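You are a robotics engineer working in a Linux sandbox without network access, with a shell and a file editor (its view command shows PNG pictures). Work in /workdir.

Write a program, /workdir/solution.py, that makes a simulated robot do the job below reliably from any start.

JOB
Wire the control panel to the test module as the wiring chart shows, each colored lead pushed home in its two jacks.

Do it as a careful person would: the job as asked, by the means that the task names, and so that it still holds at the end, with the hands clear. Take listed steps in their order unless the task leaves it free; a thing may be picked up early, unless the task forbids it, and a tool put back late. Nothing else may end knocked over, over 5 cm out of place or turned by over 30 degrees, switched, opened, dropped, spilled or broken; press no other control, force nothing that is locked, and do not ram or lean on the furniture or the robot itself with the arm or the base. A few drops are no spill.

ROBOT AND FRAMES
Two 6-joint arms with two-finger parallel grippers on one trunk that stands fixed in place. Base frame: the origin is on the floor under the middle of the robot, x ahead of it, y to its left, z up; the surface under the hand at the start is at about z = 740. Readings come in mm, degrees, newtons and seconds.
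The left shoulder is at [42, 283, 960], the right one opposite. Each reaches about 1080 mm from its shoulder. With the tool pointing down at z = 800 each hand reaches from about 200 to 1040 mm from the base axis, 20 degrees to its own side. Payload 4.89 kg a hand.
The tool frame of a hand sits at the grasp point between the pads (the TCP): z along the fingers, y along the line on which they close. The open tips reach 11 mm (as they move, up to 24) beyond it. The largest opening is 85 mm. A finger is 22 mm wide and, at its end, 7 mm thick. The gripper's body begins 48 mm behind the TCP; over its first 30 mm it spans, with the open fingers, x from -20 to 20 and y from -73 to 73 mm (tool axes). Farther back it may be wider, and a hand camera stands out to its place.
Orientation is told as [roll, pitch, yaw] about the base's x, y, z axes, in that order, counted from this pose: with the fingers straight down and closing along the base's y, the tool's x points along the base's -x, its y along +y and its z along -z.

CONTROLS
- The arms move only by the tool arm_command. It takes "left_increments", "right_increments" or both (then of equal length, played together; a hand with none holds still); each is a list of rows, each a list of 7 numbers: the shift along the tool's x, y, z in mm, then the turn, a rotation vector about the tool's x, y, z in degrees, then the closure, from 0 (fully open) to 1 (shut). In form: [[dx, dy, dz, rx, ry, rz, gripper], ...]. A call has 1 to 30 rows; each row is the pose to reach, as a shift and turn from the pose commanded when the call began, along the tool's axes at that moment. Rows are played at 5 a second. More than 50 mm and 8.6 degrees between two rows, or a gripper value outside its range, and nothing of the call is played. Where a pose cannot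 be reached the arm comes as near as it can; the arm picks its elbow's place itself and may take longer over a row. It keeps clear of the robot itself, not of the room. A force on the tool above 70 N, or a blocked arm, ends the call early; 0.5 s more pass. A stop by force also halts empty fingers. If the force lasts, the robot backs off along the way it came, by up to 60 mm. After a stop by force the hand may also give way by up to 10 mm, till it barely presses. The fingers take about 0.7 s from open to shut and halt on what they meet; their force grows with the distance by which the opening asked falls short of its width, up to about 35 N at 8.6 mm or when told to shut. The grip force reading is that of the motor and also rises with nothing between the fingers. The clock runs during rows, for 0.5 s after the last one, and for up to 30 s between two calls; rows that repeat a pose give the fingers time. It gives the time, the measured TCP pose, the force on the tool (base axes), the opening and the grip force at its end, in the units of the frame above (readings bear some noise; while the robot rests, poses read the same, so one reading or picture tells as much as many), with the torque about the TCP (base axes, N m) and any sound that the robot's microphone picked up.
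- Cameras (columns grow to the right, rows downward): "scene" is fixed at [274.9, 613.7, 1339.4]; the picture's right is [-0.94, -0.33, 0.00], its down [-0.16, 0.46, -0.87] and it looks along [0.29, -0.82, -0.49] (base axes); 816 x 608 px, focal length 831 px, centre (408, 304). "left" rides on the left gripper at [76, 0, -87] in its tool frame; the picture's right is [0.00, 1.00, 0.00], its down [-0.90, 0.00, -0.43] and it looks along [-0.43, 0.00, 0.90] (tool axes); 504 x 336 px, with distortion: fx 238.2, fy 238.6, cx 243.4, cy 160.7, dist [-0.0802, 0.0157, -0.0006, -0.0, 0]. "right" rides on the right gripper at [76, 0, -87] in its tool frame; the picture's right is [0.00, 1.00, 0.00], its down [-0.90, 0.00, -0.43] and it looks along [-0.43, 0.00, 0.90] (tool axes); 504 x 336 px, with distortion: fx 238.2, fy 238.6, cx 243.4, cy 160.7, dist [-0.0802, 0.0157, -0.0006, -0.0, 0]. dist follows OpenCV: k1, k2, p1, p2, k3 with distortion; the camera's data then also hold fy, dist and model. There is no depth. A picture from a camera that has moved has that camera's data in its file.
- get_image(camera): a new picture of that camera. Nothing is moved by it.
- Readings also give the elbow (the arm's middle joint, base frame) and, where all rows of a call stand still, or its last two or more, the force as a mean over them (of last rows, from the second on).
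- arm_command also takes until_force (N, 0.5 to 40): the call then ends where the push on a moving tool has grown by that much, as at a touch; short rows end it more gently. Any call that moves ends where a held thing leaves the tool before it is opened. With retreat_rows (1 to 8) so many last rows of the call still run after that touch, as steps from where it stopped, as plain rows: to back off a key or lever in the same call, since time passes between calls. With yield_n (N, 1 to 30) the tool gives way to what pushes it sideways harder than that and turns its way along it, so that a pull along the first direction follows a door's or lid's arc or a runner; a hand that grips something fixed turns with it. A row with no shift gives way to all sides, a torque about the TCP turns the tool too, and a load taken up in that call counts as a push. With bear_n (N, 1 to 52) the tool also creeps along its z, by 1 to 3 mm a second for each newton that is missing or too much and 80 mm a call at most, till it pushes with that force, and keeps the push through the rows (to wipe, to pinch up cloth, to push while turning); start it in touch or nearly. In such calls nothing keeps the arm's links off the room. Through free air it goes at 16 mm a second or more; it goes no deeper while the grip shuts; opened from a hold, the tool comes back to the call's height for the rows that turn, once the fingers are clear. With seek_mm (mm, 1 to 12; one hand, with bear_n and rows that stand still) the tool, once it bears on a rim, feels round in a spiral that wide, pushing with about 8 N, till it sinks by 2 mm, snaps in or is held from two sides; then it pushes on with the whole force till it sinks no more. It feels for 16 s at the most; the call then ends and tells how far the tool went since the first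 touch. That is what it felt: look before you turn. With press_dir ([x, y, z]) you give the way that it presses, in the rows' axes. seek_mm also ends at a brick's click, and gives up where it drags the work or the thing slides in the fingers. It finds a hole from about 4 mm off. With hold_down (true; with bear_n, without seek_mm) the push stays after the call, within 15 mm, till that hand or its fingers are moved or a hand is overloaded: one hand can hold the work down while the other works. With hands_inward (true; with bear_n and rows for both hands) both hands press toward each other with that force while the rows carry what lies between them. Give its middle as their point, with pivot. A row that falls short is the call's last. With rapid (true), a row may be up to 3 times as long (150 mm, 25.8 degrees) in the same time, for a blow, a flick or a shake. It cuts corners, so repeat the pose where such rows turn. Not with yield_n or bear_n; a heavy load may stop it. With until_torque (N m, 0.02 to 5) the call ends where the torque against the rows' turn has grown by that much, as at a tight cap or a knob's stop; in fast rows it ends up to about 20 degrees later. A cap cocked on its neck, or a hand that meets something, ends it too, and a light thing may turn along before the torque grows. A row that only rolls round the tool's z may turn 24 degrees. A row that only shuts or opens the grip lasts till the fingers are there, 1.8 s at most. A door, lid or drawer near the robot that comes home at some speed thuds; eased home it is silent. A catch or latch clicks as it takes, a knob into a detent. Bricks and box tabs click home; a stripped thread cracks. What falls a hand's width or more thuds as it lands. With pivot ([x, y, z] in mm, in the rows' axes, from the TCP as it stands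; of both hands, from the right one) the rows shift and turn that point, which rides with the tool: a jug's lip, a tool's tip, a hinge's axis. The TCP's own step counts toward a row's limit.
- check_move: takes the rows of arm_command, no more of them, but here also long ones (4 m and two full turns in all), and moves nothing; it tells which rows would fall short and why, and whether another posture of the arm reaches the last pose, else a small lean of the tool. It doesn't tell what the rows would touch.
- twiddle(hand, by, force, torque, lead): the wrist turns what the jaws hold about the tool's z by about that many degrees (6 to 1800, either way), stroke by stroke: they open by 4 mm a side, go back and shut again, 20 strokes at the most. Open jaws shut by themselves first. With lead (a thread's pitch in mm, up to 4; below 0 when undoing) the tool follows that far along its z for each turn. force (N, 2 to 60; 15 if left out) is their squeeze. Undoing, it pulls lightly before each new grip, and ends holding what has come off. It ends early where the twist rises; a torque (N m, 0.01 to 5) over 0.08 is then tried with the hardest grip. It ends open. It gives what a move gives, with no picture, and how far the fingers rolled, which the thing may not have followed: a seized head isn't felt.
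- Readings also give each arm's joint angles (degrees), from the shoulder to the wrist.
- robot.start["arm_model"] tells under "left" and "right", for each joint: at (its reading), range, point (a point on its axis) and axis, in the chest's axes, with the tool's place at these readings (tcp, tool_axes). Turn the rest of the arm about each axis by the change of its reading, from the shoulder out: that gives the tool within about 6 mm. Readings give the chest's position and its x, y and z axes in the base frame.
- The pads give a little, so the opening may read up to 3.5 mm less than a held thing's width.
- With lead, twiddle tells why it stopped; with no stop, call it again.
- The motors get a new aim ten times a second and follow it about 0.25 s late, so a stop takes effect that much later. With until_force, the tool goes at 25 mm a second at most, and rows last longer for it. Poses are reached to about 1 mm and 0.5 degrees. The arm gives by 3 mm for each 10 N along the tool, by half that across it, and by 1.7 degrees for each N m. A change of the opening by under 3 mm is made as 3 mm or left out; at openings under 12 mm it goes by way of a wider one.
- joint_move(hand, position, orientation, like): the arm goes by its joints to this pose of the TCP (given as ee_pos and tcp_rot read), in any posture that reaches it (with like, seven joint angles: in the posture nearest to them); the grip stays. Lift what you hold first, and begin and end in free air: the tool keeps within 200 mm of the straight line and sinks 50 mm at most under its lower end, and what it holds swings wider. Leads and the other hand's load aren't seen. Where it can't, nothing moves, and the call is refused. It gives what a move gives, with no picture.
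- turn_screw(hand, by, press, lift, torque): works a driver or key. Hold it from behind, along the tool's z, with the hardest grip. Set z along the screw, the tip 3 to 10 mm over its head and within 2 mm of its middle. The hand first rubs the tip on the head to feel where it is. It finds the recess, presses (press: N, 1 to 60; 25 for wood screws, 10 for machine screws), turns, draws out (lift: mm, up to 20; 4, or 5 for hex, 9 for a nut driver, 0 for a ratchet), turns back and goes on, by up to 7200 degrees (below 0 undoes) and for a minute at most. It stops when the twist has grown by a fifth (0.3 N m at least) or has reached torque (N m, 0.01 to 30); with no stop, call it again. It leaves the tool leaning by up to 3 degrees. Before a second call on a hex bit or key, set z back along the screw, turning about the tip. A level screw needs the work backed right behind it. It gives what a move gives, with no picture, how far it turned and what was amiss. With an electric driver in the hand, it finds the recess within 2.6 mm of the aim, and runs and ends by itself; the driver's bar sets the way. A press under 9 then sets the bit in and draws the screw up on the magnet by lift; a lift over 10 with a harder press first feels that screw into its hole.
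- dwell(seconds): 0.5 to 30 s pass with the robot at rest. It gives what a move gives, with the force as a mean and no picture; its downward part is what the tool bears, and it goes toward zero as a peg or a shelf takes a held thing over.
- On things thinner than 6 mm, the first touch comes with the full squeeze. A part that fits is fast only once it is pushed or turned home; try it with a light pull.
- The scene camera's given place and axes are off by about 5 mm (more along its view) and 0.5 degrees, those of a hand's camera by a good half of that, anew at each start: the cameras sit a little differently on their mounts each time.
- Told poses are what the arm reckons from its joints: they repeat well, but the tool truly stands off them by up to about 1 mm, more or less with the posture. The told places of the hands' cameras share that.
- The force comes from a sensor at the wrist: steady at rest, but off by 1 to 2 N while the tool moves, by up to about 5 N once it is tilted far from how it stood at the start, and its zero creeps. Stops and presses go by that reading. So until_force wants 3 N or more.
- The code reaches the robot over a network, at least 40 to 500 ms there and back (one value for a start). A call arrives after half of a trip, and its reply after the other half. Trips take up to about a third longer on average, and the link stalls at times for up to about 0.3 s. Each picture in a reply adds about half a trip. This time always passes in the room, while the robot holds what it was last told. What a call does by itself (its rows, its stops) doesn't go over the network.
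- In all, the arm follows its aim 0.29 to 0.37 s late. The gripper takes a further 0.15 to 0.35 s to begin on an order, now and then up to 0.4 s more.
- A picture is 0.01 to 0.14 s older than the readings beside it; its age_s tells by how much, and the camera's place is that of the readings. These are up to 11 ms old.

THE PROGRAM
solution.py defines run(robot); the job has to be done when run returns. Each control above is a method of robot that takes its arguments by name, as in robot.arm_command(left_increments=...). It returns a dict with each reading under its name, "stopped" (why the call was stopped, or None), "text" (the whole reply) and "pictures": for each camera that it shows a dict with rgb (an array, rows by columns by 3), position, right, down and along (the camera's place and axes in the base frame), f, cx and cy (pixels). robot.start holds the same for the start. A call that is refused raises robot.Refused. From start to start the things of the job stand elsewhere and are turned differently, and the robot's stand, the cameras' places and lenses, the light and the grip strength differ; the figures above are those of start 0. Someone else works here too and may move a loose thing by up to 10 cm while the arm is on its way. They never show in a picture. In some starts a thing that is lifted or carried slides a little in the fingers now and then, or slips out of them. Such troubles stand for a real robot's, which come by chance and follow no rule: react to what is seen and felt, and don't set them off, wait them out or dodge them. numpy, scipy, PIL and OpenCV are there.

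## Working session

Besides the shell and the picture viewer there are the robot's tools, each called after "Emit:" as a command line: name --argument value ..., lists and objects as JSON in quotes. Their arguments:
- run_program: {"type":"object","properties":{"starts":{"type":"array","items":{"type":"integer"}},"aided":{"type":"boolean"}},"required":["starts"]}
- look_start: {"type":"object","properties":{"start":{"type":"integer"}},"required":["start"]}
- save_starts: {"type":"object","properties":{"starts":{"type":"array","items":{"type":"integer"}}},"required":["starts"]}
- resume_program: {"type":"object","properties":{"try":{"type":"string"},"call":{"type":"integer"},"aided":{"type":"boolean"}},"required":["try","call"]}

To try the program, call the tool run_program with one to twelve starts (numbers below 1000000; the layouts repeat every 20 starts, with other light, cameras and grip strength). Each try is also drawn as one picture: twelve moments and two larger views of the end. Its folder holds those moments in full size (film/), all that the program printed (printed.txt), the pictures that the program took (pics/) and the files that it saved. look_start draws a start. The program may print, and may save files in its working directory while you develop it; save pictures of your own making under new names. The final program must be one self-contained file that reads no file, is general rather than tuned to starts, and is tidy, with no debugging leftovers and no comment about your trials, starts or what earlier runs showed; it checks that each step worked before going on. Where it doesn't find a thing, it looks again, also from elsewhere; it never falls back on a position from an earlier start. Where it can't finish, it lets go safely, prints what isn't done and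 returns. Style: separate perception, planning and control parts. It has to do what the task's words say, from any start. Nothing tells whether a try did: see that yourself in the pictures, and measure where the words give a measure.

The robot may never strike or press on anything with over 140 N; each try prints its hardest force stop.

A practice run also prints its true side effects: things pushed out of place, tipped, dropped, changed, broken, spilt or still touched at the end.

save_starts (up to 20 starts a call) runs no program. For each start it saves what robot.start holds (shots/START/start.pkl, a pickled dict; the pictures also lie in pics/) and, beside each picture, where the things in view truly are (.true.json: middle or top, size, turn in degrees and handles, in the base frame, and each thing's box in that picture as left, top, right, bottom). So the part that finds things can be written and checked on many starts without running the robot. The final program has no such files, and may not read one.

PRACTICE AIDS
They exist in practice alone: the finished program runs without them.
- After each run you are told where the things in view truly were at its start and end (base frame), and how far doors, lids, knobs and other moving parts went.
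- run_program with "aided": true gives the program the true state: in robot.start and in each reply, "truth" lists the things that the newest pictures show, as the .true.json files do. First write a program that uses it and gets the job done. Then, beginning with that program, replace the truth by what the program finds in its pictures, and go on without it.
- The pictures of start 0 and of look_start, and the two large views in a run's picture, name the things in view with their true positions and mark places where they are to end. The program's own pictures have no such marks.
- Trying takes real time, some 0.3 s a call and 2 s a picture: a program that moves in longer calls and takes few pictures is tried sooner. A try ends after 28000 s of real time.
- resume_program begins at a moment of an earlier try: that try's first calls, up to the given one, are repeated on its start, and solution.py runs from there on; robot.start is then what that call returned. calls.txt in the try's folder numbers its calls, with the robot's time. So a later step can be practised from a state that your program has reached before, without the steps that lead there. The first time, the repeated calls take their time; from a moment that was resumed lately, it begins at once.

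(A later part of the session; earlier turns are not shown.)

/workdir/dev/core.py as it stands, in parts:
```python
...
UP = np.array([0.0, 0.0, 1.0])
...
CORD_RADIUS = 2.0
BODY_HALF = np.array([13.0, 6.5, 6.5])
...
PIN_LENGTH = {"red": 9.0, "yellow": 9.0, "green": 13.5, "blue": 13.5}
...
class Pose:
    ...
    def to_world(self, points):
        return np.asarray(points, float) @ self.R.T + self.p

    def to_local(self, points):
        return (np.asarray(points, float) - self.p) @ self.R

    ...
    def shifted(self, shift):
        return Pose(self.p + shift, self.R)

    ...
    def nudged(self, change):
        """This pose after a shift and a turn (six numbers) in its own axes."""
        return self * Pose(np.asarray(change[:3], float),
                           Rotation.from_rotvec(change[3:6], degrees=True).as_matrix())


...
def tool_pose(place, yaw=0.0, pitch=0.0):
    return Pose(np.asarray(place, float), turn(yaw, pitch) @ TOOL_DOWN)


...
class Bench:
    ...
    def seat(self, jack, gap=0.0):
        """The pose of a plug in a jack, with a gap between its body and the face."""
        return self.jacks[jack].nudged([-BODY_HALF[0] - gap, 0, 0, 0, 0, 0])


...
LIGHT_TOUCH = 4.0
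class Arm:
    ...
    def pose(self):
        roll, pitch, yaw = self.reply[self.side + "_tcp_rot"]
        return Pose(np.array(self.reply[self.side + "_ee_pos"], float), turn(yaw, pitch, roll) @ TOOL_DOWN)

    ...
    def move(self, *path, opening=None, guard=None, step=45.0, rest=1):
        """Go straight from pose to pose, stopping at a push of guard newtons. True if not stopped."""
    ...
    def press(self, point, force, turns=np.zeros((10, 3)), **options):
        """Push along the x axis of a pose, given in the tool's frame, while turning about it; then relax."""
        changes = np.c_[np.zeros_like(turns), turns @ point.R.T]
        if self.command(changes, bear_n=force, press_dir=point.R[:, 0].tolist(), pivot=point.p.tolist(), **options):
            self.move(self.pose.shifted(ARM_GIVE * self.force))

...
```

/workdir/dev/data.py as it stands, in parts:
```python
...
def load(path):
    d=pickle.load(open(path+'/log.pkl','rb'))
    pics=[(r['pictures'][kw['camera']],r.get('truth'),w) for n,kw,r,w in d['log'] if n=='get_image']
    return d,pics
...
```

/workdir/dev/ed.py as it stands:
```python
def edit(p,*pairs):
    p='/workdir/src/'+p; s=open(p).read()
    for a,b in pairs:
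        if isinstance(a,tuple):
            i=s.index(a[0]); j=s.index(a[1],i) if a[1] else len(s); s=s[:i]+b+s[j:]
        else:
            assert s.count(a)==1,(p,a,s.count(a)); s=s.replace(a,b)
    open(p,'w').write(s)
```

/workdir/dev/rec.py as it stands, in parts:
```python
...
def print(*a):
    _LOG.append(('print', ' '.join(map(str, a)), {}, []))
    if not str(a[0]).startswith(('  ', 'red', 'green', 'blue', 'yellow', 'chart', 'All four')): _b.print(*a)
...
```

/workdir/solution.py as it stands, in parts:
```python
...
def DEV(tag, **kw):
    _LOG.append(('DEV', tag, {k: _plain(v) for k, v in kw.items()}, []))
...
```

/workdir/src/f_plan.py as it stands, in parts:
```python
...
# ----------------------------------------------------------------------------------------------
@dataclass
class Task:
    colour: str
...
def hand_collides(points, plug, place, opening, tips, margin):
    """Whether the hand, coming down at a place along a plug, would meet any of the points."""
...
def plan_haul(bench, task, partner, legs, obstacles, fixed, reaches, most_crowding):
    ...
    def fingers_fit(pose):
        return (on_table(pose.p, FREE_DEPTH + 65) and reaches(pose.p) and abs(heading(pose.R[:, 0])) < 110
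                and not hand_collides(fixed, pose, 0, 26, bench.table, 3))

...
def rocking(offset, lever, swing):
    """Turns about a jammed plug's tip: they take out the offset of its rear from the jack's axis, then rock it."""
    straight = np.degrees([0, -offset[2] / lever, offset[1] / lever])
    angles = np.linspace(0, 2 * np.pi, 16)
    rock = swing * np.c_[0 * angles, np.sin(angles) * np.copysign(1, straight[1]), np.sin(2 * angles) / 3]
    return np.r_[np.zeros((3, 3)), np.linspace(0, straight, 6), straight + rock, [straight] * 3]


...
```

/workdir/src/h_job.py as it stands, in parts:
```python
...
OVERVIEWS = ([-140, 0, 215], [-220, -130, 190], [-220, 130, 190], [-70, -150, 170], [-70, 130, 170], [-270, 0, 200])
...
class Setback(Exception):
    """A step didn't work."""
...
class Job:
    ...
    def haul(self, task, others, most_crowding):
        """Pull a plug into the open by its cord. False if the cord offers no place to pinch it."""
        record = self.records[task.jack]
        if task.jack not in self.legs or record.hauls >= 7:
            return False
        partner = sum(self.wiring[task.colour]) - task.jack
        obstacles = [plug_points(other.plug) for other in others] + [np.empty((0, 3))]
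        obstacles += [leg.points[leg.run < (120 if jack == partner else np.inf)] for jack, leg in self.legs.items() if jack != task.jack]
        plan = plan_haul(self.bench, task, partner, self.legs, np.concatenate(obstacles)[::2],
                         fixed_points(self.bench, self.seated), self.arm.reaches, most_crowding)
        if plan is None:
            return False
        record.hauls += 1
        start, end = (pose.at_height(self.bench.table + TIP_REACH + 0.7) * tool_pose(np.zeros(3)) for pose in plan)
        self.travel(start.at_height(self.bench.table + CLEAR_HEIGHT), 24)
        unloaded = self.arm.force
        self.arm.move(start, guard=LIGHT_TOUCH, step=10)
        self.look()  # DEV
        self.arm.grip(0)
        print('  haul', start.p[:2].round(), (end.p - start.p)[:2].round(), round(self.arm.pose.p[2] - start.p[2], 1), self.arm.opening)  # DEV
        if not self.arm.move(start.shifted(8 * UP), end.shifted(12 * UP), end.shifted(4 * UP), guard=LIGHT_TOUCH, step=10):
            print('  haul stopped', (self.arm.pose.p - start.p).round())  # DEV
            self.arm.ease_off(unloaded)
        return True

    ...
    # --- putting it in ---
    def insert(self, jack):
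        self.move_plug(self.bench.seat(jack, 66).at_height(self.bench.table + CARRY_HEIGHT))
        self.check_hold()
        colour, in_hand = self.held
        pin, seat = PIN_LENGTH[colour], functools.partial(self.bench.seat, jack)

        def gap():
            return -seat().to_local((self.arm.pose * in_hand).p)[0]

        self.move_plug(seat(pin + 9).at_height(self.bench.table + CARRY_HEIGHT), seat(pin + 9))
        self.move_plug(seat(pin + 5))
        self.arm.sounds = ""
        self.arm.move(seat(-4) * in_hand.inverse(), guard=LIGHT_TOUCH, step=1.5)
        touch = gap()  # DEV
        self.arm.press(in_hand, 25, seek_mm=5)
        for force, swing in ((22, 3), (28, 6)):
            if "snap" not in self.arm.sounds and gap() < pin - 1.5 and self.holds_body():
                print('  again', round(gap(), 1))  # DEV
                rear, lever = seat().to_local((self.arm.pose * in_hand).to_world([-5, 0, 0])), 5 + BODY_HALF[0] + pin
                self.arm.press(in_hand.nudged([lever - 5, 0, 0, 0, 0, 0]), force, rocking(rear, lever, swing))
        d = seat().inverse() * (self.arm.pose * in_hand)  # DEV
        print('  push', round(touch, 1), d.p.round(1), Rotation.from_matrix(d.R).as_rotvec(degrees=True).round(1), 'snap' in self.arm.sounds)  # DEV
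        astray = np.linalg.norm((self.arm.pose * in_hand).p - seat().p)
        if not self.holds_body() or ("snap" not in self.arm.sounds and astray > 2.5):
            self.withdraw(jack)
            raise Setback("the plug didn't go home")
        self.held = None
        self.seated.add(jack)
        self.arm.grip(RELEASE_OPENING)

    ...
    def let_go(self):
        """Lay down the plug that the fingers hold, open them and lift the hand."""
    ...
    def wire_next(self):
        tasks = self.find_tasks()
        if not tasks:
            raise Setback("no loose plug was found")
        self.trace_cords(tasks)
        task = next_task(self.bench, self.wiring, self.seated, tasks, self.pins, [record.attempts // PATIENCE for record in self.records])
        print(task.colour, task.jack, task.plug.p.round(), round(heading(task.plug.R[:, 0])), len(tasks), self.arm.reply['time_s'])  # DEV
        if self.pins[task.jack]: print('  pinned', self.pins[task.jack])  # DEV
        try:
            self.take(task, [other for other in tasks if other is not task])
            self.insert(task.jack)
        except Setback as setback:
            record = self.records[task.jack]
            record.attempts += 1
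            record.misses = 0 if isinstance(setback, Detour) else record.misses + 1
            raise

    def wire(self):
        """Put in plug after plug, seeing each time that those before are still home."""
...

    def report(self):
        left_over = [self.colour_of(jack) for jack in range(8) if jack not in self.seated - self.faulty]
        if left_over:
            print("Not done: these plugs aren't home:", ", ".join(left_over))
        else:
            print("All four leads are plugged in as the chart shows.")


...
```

View /workdir/dev/z.png

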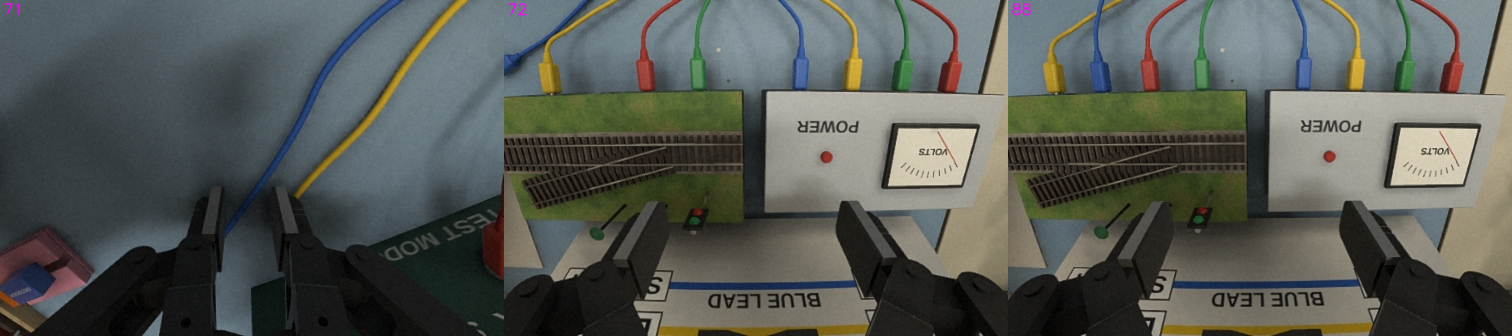

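```bash
cd /workdir/dev && python - <<'E'
from ed import edit
edit('f_plan.py',("and not hand_collides(fixed, pose, 0, 26, bench.table, 3))","and not hand_collides(fixed, pose, 0, 26, bench.table, 10))"))
edit('h_job.py',("""        if not self.arm.move(start.shifted(8 * UP), end.shifted(12 * UP), end.shifted(4 * UP), guard=LIGHT_TOUCH, step=10):
""","""        if self.arm.opening < CORD_RADIUS / 2:
            raise Setback("the fingers missed the cord")
        if not self.arm.move(start.shifted(8 * UP), end.shifted(12 * UP), end.shifted(4 * UP), guard=LIGHT_TOUCH, step=10):
"""),
("""                rear, lever = seat().to_local((self.arm.pose * in_hand).to_world([-5, 0, 0])), 5 + BODY_HALF[0] + pin
                self.arm.press(in_hand.nudged([lever - 5, 0, 0, 0, 0, 0]), force, rocking(rear, lever, swing))
""","""                offset = seat().to_local(self.arm.pose.to_world(rear))
                self.arm.press(tip, force, rocking(offset, np.linalg.norm(tip.p - rear), swing))
"""),
("""        pin, seat = PIN_LENGTH[colour], functools.partial(self.bench.seat, jack)
""","""        pin, seat = PIN_LENGTH[colour], functools.partial(self.bench.seat, jack)
        rear, tip = in_hand.to_world([-5, 0, 0]), in_hand.nudged([BODY_HALF[0] + pin, 0, 0, 0, 0, 0])
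"""),
("""    def insert(self, jack):
""","""    def insert(self, jack):
        \"\"\"Carry the held plug to a jack, feel its pin into the hole and push it home, rocking it if it jams.\"\"\"
"""),
("""            except Setback as setback:
                print("  Setback:", setback)
                self.let_go()
""","""            except FAILURES as failure:
                print("  Setback:", failure)
                self.let_go()
"""),
("""@dataclass
class Record:""","""FAILURES = (Setback, ValueError, cv2.error)     # the last two come from pictures that can't be evaluated


@dataclass
class Record:"""),
("""    except Setback as setback:
        print(f"Not done: nothing is wired, since {setback}.")
        return
    job.wire()
    job.let_go()
""","""    except FAILURES as failure:
        print("Not done: nothing is wired;", failure)
        return
    job.wire()
    job.stand_back()
"""),
("""    def report(self):""","""    def stand_back(self):
        self.let_go()
        self.arm.move(self.bench.front * tool_pose(OVERVIEWS[0]))

    def report(self):"""))
E
cat ../src/c_jacks.py ../src/d_chart.py; cd ..; cat src/*.py | grep -v '# DEV' | awk 'length>124{print NR": "length}' | tr '\n' ' '
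```

```text
# ----------------------------------------------------------------------------------------------
# Perception: the jacks
# ----------------------------------------------------------------------------------------------
def ring_template(step, blur):
    grid = plane_grid(np.zeros(2), np.array([1, 0]), np.array([0, 1]), 11.0, 11.0, step)
    radius = np.linalg.norm(grid, axis=-1)
    ring = np.clip((RING_RADIUS - radius) / step + 0.5, 0, 1) * np.clip((radius - 2.6) / step + 0.5, 0, 1)
    return cv2.GaussianBlur(ring.astype(np.float32), (0, 0), blur / step)


def spot_rings(view):
    """Light rings on upright faces at the jacks' height, as (place, likeness)."""
    template = ring_template(1.0, 1.8)
    margin = len(template) // 2
    depths, across = np.arange(480.0, 860.0, 1.5), np.array([0.0, 1.0, 0.0])
    likeness = []
    for x in depths:
        strip = plane_grid([x, 0, NOMINAL_TABLE + JACK_HEIGHT], across, -UP, 500 + margin, margin, 1.0)
        likeness.append(cv2.matchTemplate(view.sample(view.grey, strip), template, cv2.TM_CCOEFF_NORMED)[0])
    likeness = np.array(likeness)
    peaks = np.argwhere((likeness == ndimage.maximum_filter(likeness, (11, 17))) & (likeness > 0.65))
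    rings = [(np.array([depths[i], j - 500.0, NOMINAL_TABLE + JACK_HEIGHT]), likeness[i, j]) for i, j in peaks]
    return sorted((r for r in rings if view.shows(r[0], 8)), key=lambda r: -r[1])[:40]


def find_jack_rows(view):
    """The two rows of four evenly spaced jacks, from left to right, or None."""
    rings = spot_rings(view)
    places = np.array([r[0] for r in rings])
    rows = []
    for first, last in itertools.permutations(range(len(rings)), 2):
        pitch = (places[last] - places[first]) / 3
        if not (35 < -pitch[1] < 60 and abs(pitch[0]) < 15):
            continue
        gaps = np.linalg.norm(places[None] - (places[first] + np.arange(4)[:, None] * pitch)[:, None], axis=2)
        if gaps.min(axis=1).max() < 4:
            members = gaps.argmin(axis=1)
            rows.append((sum(rings[k][1] for k in members), members))
    pairs = [(a[0] + b[0], np.r_[a[1], b[1]]) for a, b in itertools.permutations(rows, 2)
             if places[a[1][3], 1] > places[b[1][0], 1] + 30]
    return places[max(pairs, key=lambda pair: pair[0])[1]].reshape(2, 4, 3) if pairs else None


def face_axes(row):
    """Axes of the face that holds a row of jacks: x into the jacks, y to the left, z up."""
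    leftward = np.linalg.svd(row - row.mean(axis=0))[2][0]
    return turn(heading(leftward * np.sign(leftward[1])) - 90.0)


def locate_ring(view, jack, reach):
    """The pixel of the ring's middle within reach of a jack's expected pose, or None."""
    step = 0.25
    template = ring_template(step, 0.8)
    grid = plane_grid(jack.p, -jack.R[:, 1], -UP, 11 + reach, 11 + reach, step)
    if not view.shows(jack.p, 20):
        return None
    likeness = cv2.matchTemplate(view.sample(view.grey, grid), template, cv2.TM_CCOEFF_NORMED)
    i, j = np.unravel_index(likeness.argmax(), likeness.shape)
    if likeness[i, j] < 0.85 or not (0 < i < len(likeness) - 1 and 0 < j < len(likeness) - 1):
        return None

    def vertex(a, b, c):
        return 0.5 * (a - c) / (a - 2 * b + c) * step

    margin = len(template) // 2
    middle = grid[i + margin, j + margin]
    return view.project(middle - vertex(*likeness[i - 1:i + 2, j]) * UP
                        - vertex(*likeness[i, j - 1:j + 2]) * jack.R[:, 1])


def jack_poses(rows):
    return [Pose(place, face_axes(row)) for row in rows for place in row]


def calibrate(pictures, rows):
    """Fit the jacks and the camera's mount error to the rings in several pictures.

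    Returns (jack poses, mount error), or None if a jack was seen too seldom or the views disagree.
    """
    guess = np.r_[np.zeros(6), rows.ravel()]
    for reach in (16.0, 5.0):
        views = [View(picture, guess[:6]) for picture in pictures]
        sightings = [(view, k, pixel) for view in views
                     for k, jack in enumerate(jack_poses(guess[6:].reshape(2, 4, 3)))
                     if (pixel := locate_ring(view, jack, reach)) is not None]
        if np.bincount([k for _, k, _ in sightings], minlength=8).min() < 2:
            return None

        def misfit(x):
            cameras = {view: view.told.nudged(x[:6]) for view in views}
            places = x[6:].reshape(8, 3)
            errors = [view.project(places[k], cameras[view]) - pixel for view, k, pixel in sightings]
            return np.r_[np.ravel(errors) / 0.3, x[:3] / 2.5, x[3:6] / 0.3]

        fit = least_squares(misfit, guess, loss="soft_l1")
        guess = fit.x
    if np.median(np.abs(fit.fun)) > 3:
        return None
    return jack_poses(guess[6:].reshape(2, 4, 3)), guess[:6]


# ----------------------------------------------------------------------------------------------
# Perception: the wiring chart
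# ----------------------------------------------------------------------------------------------
def jack_label(views, jack):
    """The lettering over a jack, dark on light and cropped to its ink, from the most frontal view."""
    middle = jack.p + LABEL_RISE * UP
    view = max((v for v in views if v.shows(middle, 30)), key=lambda v: unit(middle - v.camera.p) @ jack.R[:, 0])
    patch = view.sample(view.grey, plane_grid(middle, -jack.R[:, 1], -UP, 23.0, 7.5, 0.25))
    smooth = cv2.GaussianBlur(patch, (0, 0), 1.5)
    ink = smooth > 0.5 * (np.percentile(smooth, 20) + np.percentile(smooth, 99))
    rows, columns = np.flatnonzero(ink.sum(axis=1) > 3), np.flatnonzero(ink.sum(axis=0) > 1)
    return -patch[rows[0]:rows[-1] + 1, columns[0]:columns[-1] + 1]


def find_bar(mask, paper):
    """The left and right end of the longest thin straight stripe with paper on both sides, or None."""
    blobs, count = ndimage.label(mask)
    bars = []
    for k in 1 + np.flatnonzero(np.bincount(blobs.ravel(), minlength=count + 1)[1:] > 300):
        points = np.argwhere(blobs == k)[:, ::-1].astype(float)
        middle = points.mean(axis=0)
        along, across = np.linalg.svd(points - middle, full_matrices=False)[2]
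        reach = (points - middle) @ along
        flanks = [ndimage.map_coordinates(paper, (points + side * across).T[::-1], order=0).mean() for side in (-11, 11)]
        if np.ptp(reach) > 90 and ((points - middle) @ across).std() < 5 and min(flanks) > 0.5:
            ends = sorted([middle + reach.min() * along, middle + reach.max() * along], key=lambda end: end[0])
            bars.append((np.ptp(reach), ends))
    return max(bars, key=lambda bar: bar[0])[1] if bars else None


def lettering_likeness(label, box):
    """How well a label matches, at any likely size, the lettering within a patch of the chart."""
    best = -1.0
    for height, stretch in itertools.product(range(24, 50, 2), (0.9, 0.95, 1.0, 1.05, 1.1)):
        width = round(label.shape[1] * height / label.shape[0] * stretch)
        sized = cv2.resize(label, (width, height), interpolation=cv2.INTER_AREA)
        sized = cv2.copyMakeBorder(sized, 3, 3, 5, 5, cv2.BORDER_CONSTANT, value=float(np.percentile(label, 90)))
        if sized.shape[0] <= box.shape[0] and sized.shape[1] <= box.shape[1]:
            best = max(best, cv2.matchTemplate(box, sized, cv2.TM_CCOEFF_NORMED).max())
    return best


def read_chart(view, table, front, labels):
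    """Match the words at the ends of the chart's coloured bars with the labels over the jacks.

    Returns {colour: (left jack, right jack)}, or None unless the reading is clear.
    """
    lean = np.radians(25.0)
    across, down = -front.R[:, 1], front.R @ [-np.sin(lean), 0.0, -np.cos(lean)]
    sheet = plane_grid(front.to_world([225, 0, 110]), across, down, 300, 150, 1.0)
    maps = colour_maps(view, table)
    grey = view.sample(view.grey, sheet)
    paper = (grey > 0.65 * np.percentile(grey, 75)) & (view.sample(sum(maps.values()), sheet) < 0.3)
    boxes = []
    for colour in COLOURS:
        ends = find_bar(view.sample(maps[colour], sheet) > 0.3, paper.astype(float))
        if ends is None:
            return None
        for (column, row), outward in zip(ends, (-1, 1)):
            middle = sheet[0, 0] + (column + 58 * outward) * across + row * down
            boxes.append(view.sample(view.grey, plane_grid(middle, across, down, 64, 18, 0.5)))
    likeness = np.array([[lettering_likeness(label, box) for label in labels] for box in boxes])

    readings = []
    for rows in ((0, 4), (4, 0)):
        jacks, margin = np.zeros(8, int), np.inf
        for end, first in enumerate(rows):
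            block = likeness[end::2, first:first + 4]
            ranked = sorted(itertools.permutations(range(4)), key=lambda order: -block[range(4), order].sum())
            jacks[end::2] = first + np.array(ranked[0])
            margin = min(margin, block[range(4), ranked[0]].sum() - block[range(4), ranked[1]].sum())
        readings.append((likeness[range(8), jacks].min(), margin, jacks))
    weakest, margin, jacks = max(readings, key=lambda reading: reading[0])
    print('chart', round(weakest, 2), round(margin, 2))  # DEV
    if weakest < 0.6 or margin < 0.1:
        return None
    return {colour: tuple(sorted(jacks[2 * k:2 * k + 2].tolist())) for k, colour in enumerate(COLOURS)}


590: 131 933: 128 1204: 125 1222: 130 1241: 137 1265: 125 1446: 138 
```

```bash
cd /workdir && python - <<'E'
import pickle,glob
v=[];np_=[]
for p in sorted(glob.glob('runs/0[12]*')):
    try: d=pickle.load(open(p+'/log.pkl','rb'))
    except Exception: continue
    c=[l[1].split()[1:] for l in d['log'] if l[0]=='print' and l[1].startswith('chart')]
    if c: v.append((float(c[0][0]),float(c[0][1]),len(c)))
import numpy as np; v=np.array(v); print(len(v),v.min(0),np.median(v,0),v.max(0))
E
cat > dev/final.sh <<'E'
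#!/bin/sh
cd /workdir && cat src/*.py | grep -v '# DEV' | sed 's/"  Setback:"/"Setback:"/' > solution.py && python - <<'P'
import ast,re,collections
s=open('solution.py').read(); t=ast.parse(s)
words=collections.Counter(re.findall(r'\w+',s))
print('once:',[n.name for n in ast.walk(t) if isinstance(n,(ast.FunctionDef,ast.ClassDef)) and words[n.name]<2],
      [n.id for n in ast.walk(t) if isinstance(n,ast.Name) and isinstance(n.ctx,ast.Store) and words[n.id]<2])
for f in ast.walk(t):
    if isinstance(f,ast.FunctionDef):
        st={n.id for n in ast.walk(f) if isinstance(n,ast.Name) and isinstance(n.ctx,ast.Store)}|{a.arg for a in f.args.args}
        ld={n.id for n in ast.walk(f) if isinstance(n,ast.Name) and isinstance(n.ctx,ast.Load)}
        if st-ld-{'_','self'}: print('unused in',f.name,st-ld-{'_','self'})
import builtins,symtable
def und(tab,top):
    for sy in tab.get_symbols():
        if sy.is_global() and sy.get_name() not in top and not hasattr(builtins,sy.get_name()): print('undefined',tab.get_name(),sy.get_name())
    for c in tab.get_children(): und(c,top)
T=symtable.symtable(s,'s','exec'); und(T,{x.get_name() for x in T.get_symbols() if x.is_assigned() or x.is_imported()})
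print('long:',[(i+1,len(l)) for i,l in enumerate(s.split('\n')) if len(l)>120], 'lines',s.count('\n'))
P
E
chmod +x dev/final.sh; dev/final.sh; awk 'length>120{print NR": "$0}' solution.py
```

```text
52 [0.82 0.31 1.  ] [0.9  0.35 1.  ] [0.93 0.4  1.  ]
once: ['__mul__', '__post_init__'] []
long: [(303, 121), (486, 123), (489, 124), (513, 124), (590, 131), (665, 121), (933, 128), (1204, 125), (1222, 130), (1241, 137), (1254, 123), (1265, 125), (1269, 124), (1335, 124), (1432, 121), (1446, 138)] lines 1494
303:         flanks = [ndimage.map_coordinates(paper, (points + side * across).T[::-1], order=0).mean() for side in (-11, 11)]
486:     covered = np.mean([look.view.sample(np.maximum(look.maps[colour], other), tail) for look, other in zip(looks, others)])
489:     return PlugFit(pose, filled, errors.sum() / (areas.sum() + 5), 1 - areas.sum() / (outlines.sum() + 1), covered, runs_on)
513:     peaks = sorted(np.argwhere((best == ndimage.maximum_filter(best, 19)) & (best > 0.42)), key=lambda ij: -best[tuple(ij)])
590:     points = plane_grid(bench.front.to_world([-130, y, 15 - JACK_HEIGHT]), bench.front.R[:, 1], bench.front.R[:, 0], 100, 110, 2.0)
665:     """Follow the cords of some plugs, given as {jack: (colour, pose)}, in a view near the boxes and one farther back."""
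933:         pinches = [(slant, Pose(leg.points[k], turn(wrap(2 * (heading(leg.course[k]) + slant)) / 2))) for slant in (0, 30, -30)]
1204:                 found[colour] = [fit for k, fit in enumerate(fits) if not any(same_plug(f.pose, fit.pose) for f in fits[:k])]
1222:             pose = level(plug).at_height(self.bench.table).nudged([0, 0, 0, 0, 0, flip_for(self.bench, plug)]) * tool_pose(offset)
1241:         obstacles += [leg.points[leg.run < (120 if jack == partner else np.inf)] for jack, leg in self.legs.items() if jack != task.jack]
1254:         if not self.arm.move(start.shifted(8 * UP), end.shifted(12 * UP), end.shifted(4 * UP), guard=LIGHT_TOUCH, step=10):
1265:         grasp = plan_grasp(self.bench, task.plug, cords, own, loose, fixed_points(self.bench, self.seated), self.arm.reaches)
1269:         if (hooked or grasp.cost > HAUL_ABOVE[min(record.misses, 2)]) and self.haul(task, others, 0.07 if stuck else 0.025):
1335:             way_back = [self.arm.pose, self.lifted_from] * (np.linalg.norm((self.arm.pose.p - self.lifted_from.p)[:2]) > 15)
1432:                 tool = tool_pose(free_spot(self.overview, self.bench, colour, plug.p), yaw).at_height(self.arm.pose.p[2])
1446:         task = next_task(self.bench, self.wiring, self.seated, tasks, self.pins, [record.attempts // PATIENCE for record in self.records])
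```

```bash
cd /workdir && cat dev/final.sh && cat dev/ed.py && wc -l src/*.py solution.py && awk 'length>120 {print FILENAME": "FNR": "length}' src/*.py
```

```text
#!/bin/sh
cd /workdir && cat src/*.py | grep -v '# DEV' | sed 's/"  Setback:"/"Setback:"/' > solution.py && python - <<'P'
import ast,re,collections
s=open('solution.py').read(); t=ast.parse(s)
words=collections.Counter(re.findall(r'\w+',s))
print('once:',[n.name for n in ast.walk(t) if isinstance(n,(ast.FunctionDef,ast.ClassDef)) and words[n.name]<2],
      [n.id for n in ast.walk(t) if isinstance(n,ast.Name) and isinstance(n.ctx,ast.Store) and words[n.id]<2])
for f in ast.walk(t):
    if isinstance(f,ast.FunctionDef):
        st={n.id for n in ast.walk(f) if isinstance(n,ast.Name) and isinstance(n.ctx,ast.Store)}|{a.arg for a in f.args.args}
        ld={n.id for n in ast.walk(f) if isinstance(n,ast.Name) and isinstance(n.ctx,ast.Load)}
        if st-ld-{'_','self'}: print('unused in',f.name,st-ld-{'_','self'})
import builtins,symtable
def und(tab,top):
    for sy in tab.get_symbols():
        if sy.is_global() and sy.get_name() not in top and not hasattr(builtins,sy.get_name()): print('undefined',tab.get_name(),sy.get_name())
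    for c in tab.get_children(): und(c,top)
T=symtable.symtable(s,'s','exec'); und(T,{x.get_name() for x in T.get_symbols() if x.is_assigned() or x.is_imported()})
print('long:',[(i+1,len(l)) for i,l in enumerate(s.split('\n')) if len(l)>120], 'lines',s.count('\n'))
P
def edit(p,*pairs):
    p='/workdir/src/'+p; s=open(p).read()
    for a,b in pairs:
        if isinstance(a,tuple):
            i=s.index(a[0]); j=s.index(a[1],i) if a[1] else len(s); s=s[:i]+b+s[j:]
        else:
            assert s.count(a)==1,(p,a,s.count(a)); s=s.replace(a,b)
    open(p,'w').write(s)
   100 src/a_head.py
    78 src/b_view.py
   101 src/c_jacks.py
    79 src/d_chart.py
   354 src/e_plugs.py
   276 src/f_plan.py
    92 src/g_arm.py
   439 src/h_job.py
  1494 solution.py
  3013 total
src/d_chart.py: 24: 121
src/e_plugs.py: 129: 123
src/e_plugs.py: 132: 124
src/e_plugs.py: 156: 124
src/e_plugs.py: 234: 131
src/e_plugs.py: 309: 121
src/f_plan.py: 224: 128
src/h_job.py: 127: 125
src/h_job.py: 138: 146
src/h_job.py: 146: 130
src/h_job.py: 165: 137
src/h_job.py: 177: 143
src/h_job.py: 180: 123
src/h_job.py: 192: 125
src/h_job.py: 195: 170
src/h_job.py: 197: 126
src/h_job.py: 199: 124
src/h_job.py: 256: 171
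src/h_job.py: 271: 124
src/h_job.py: 300: 148
src/h_job.py: 374: 121
src/h_job.py: 388: 138
src/h_job.py: 389: 138
```

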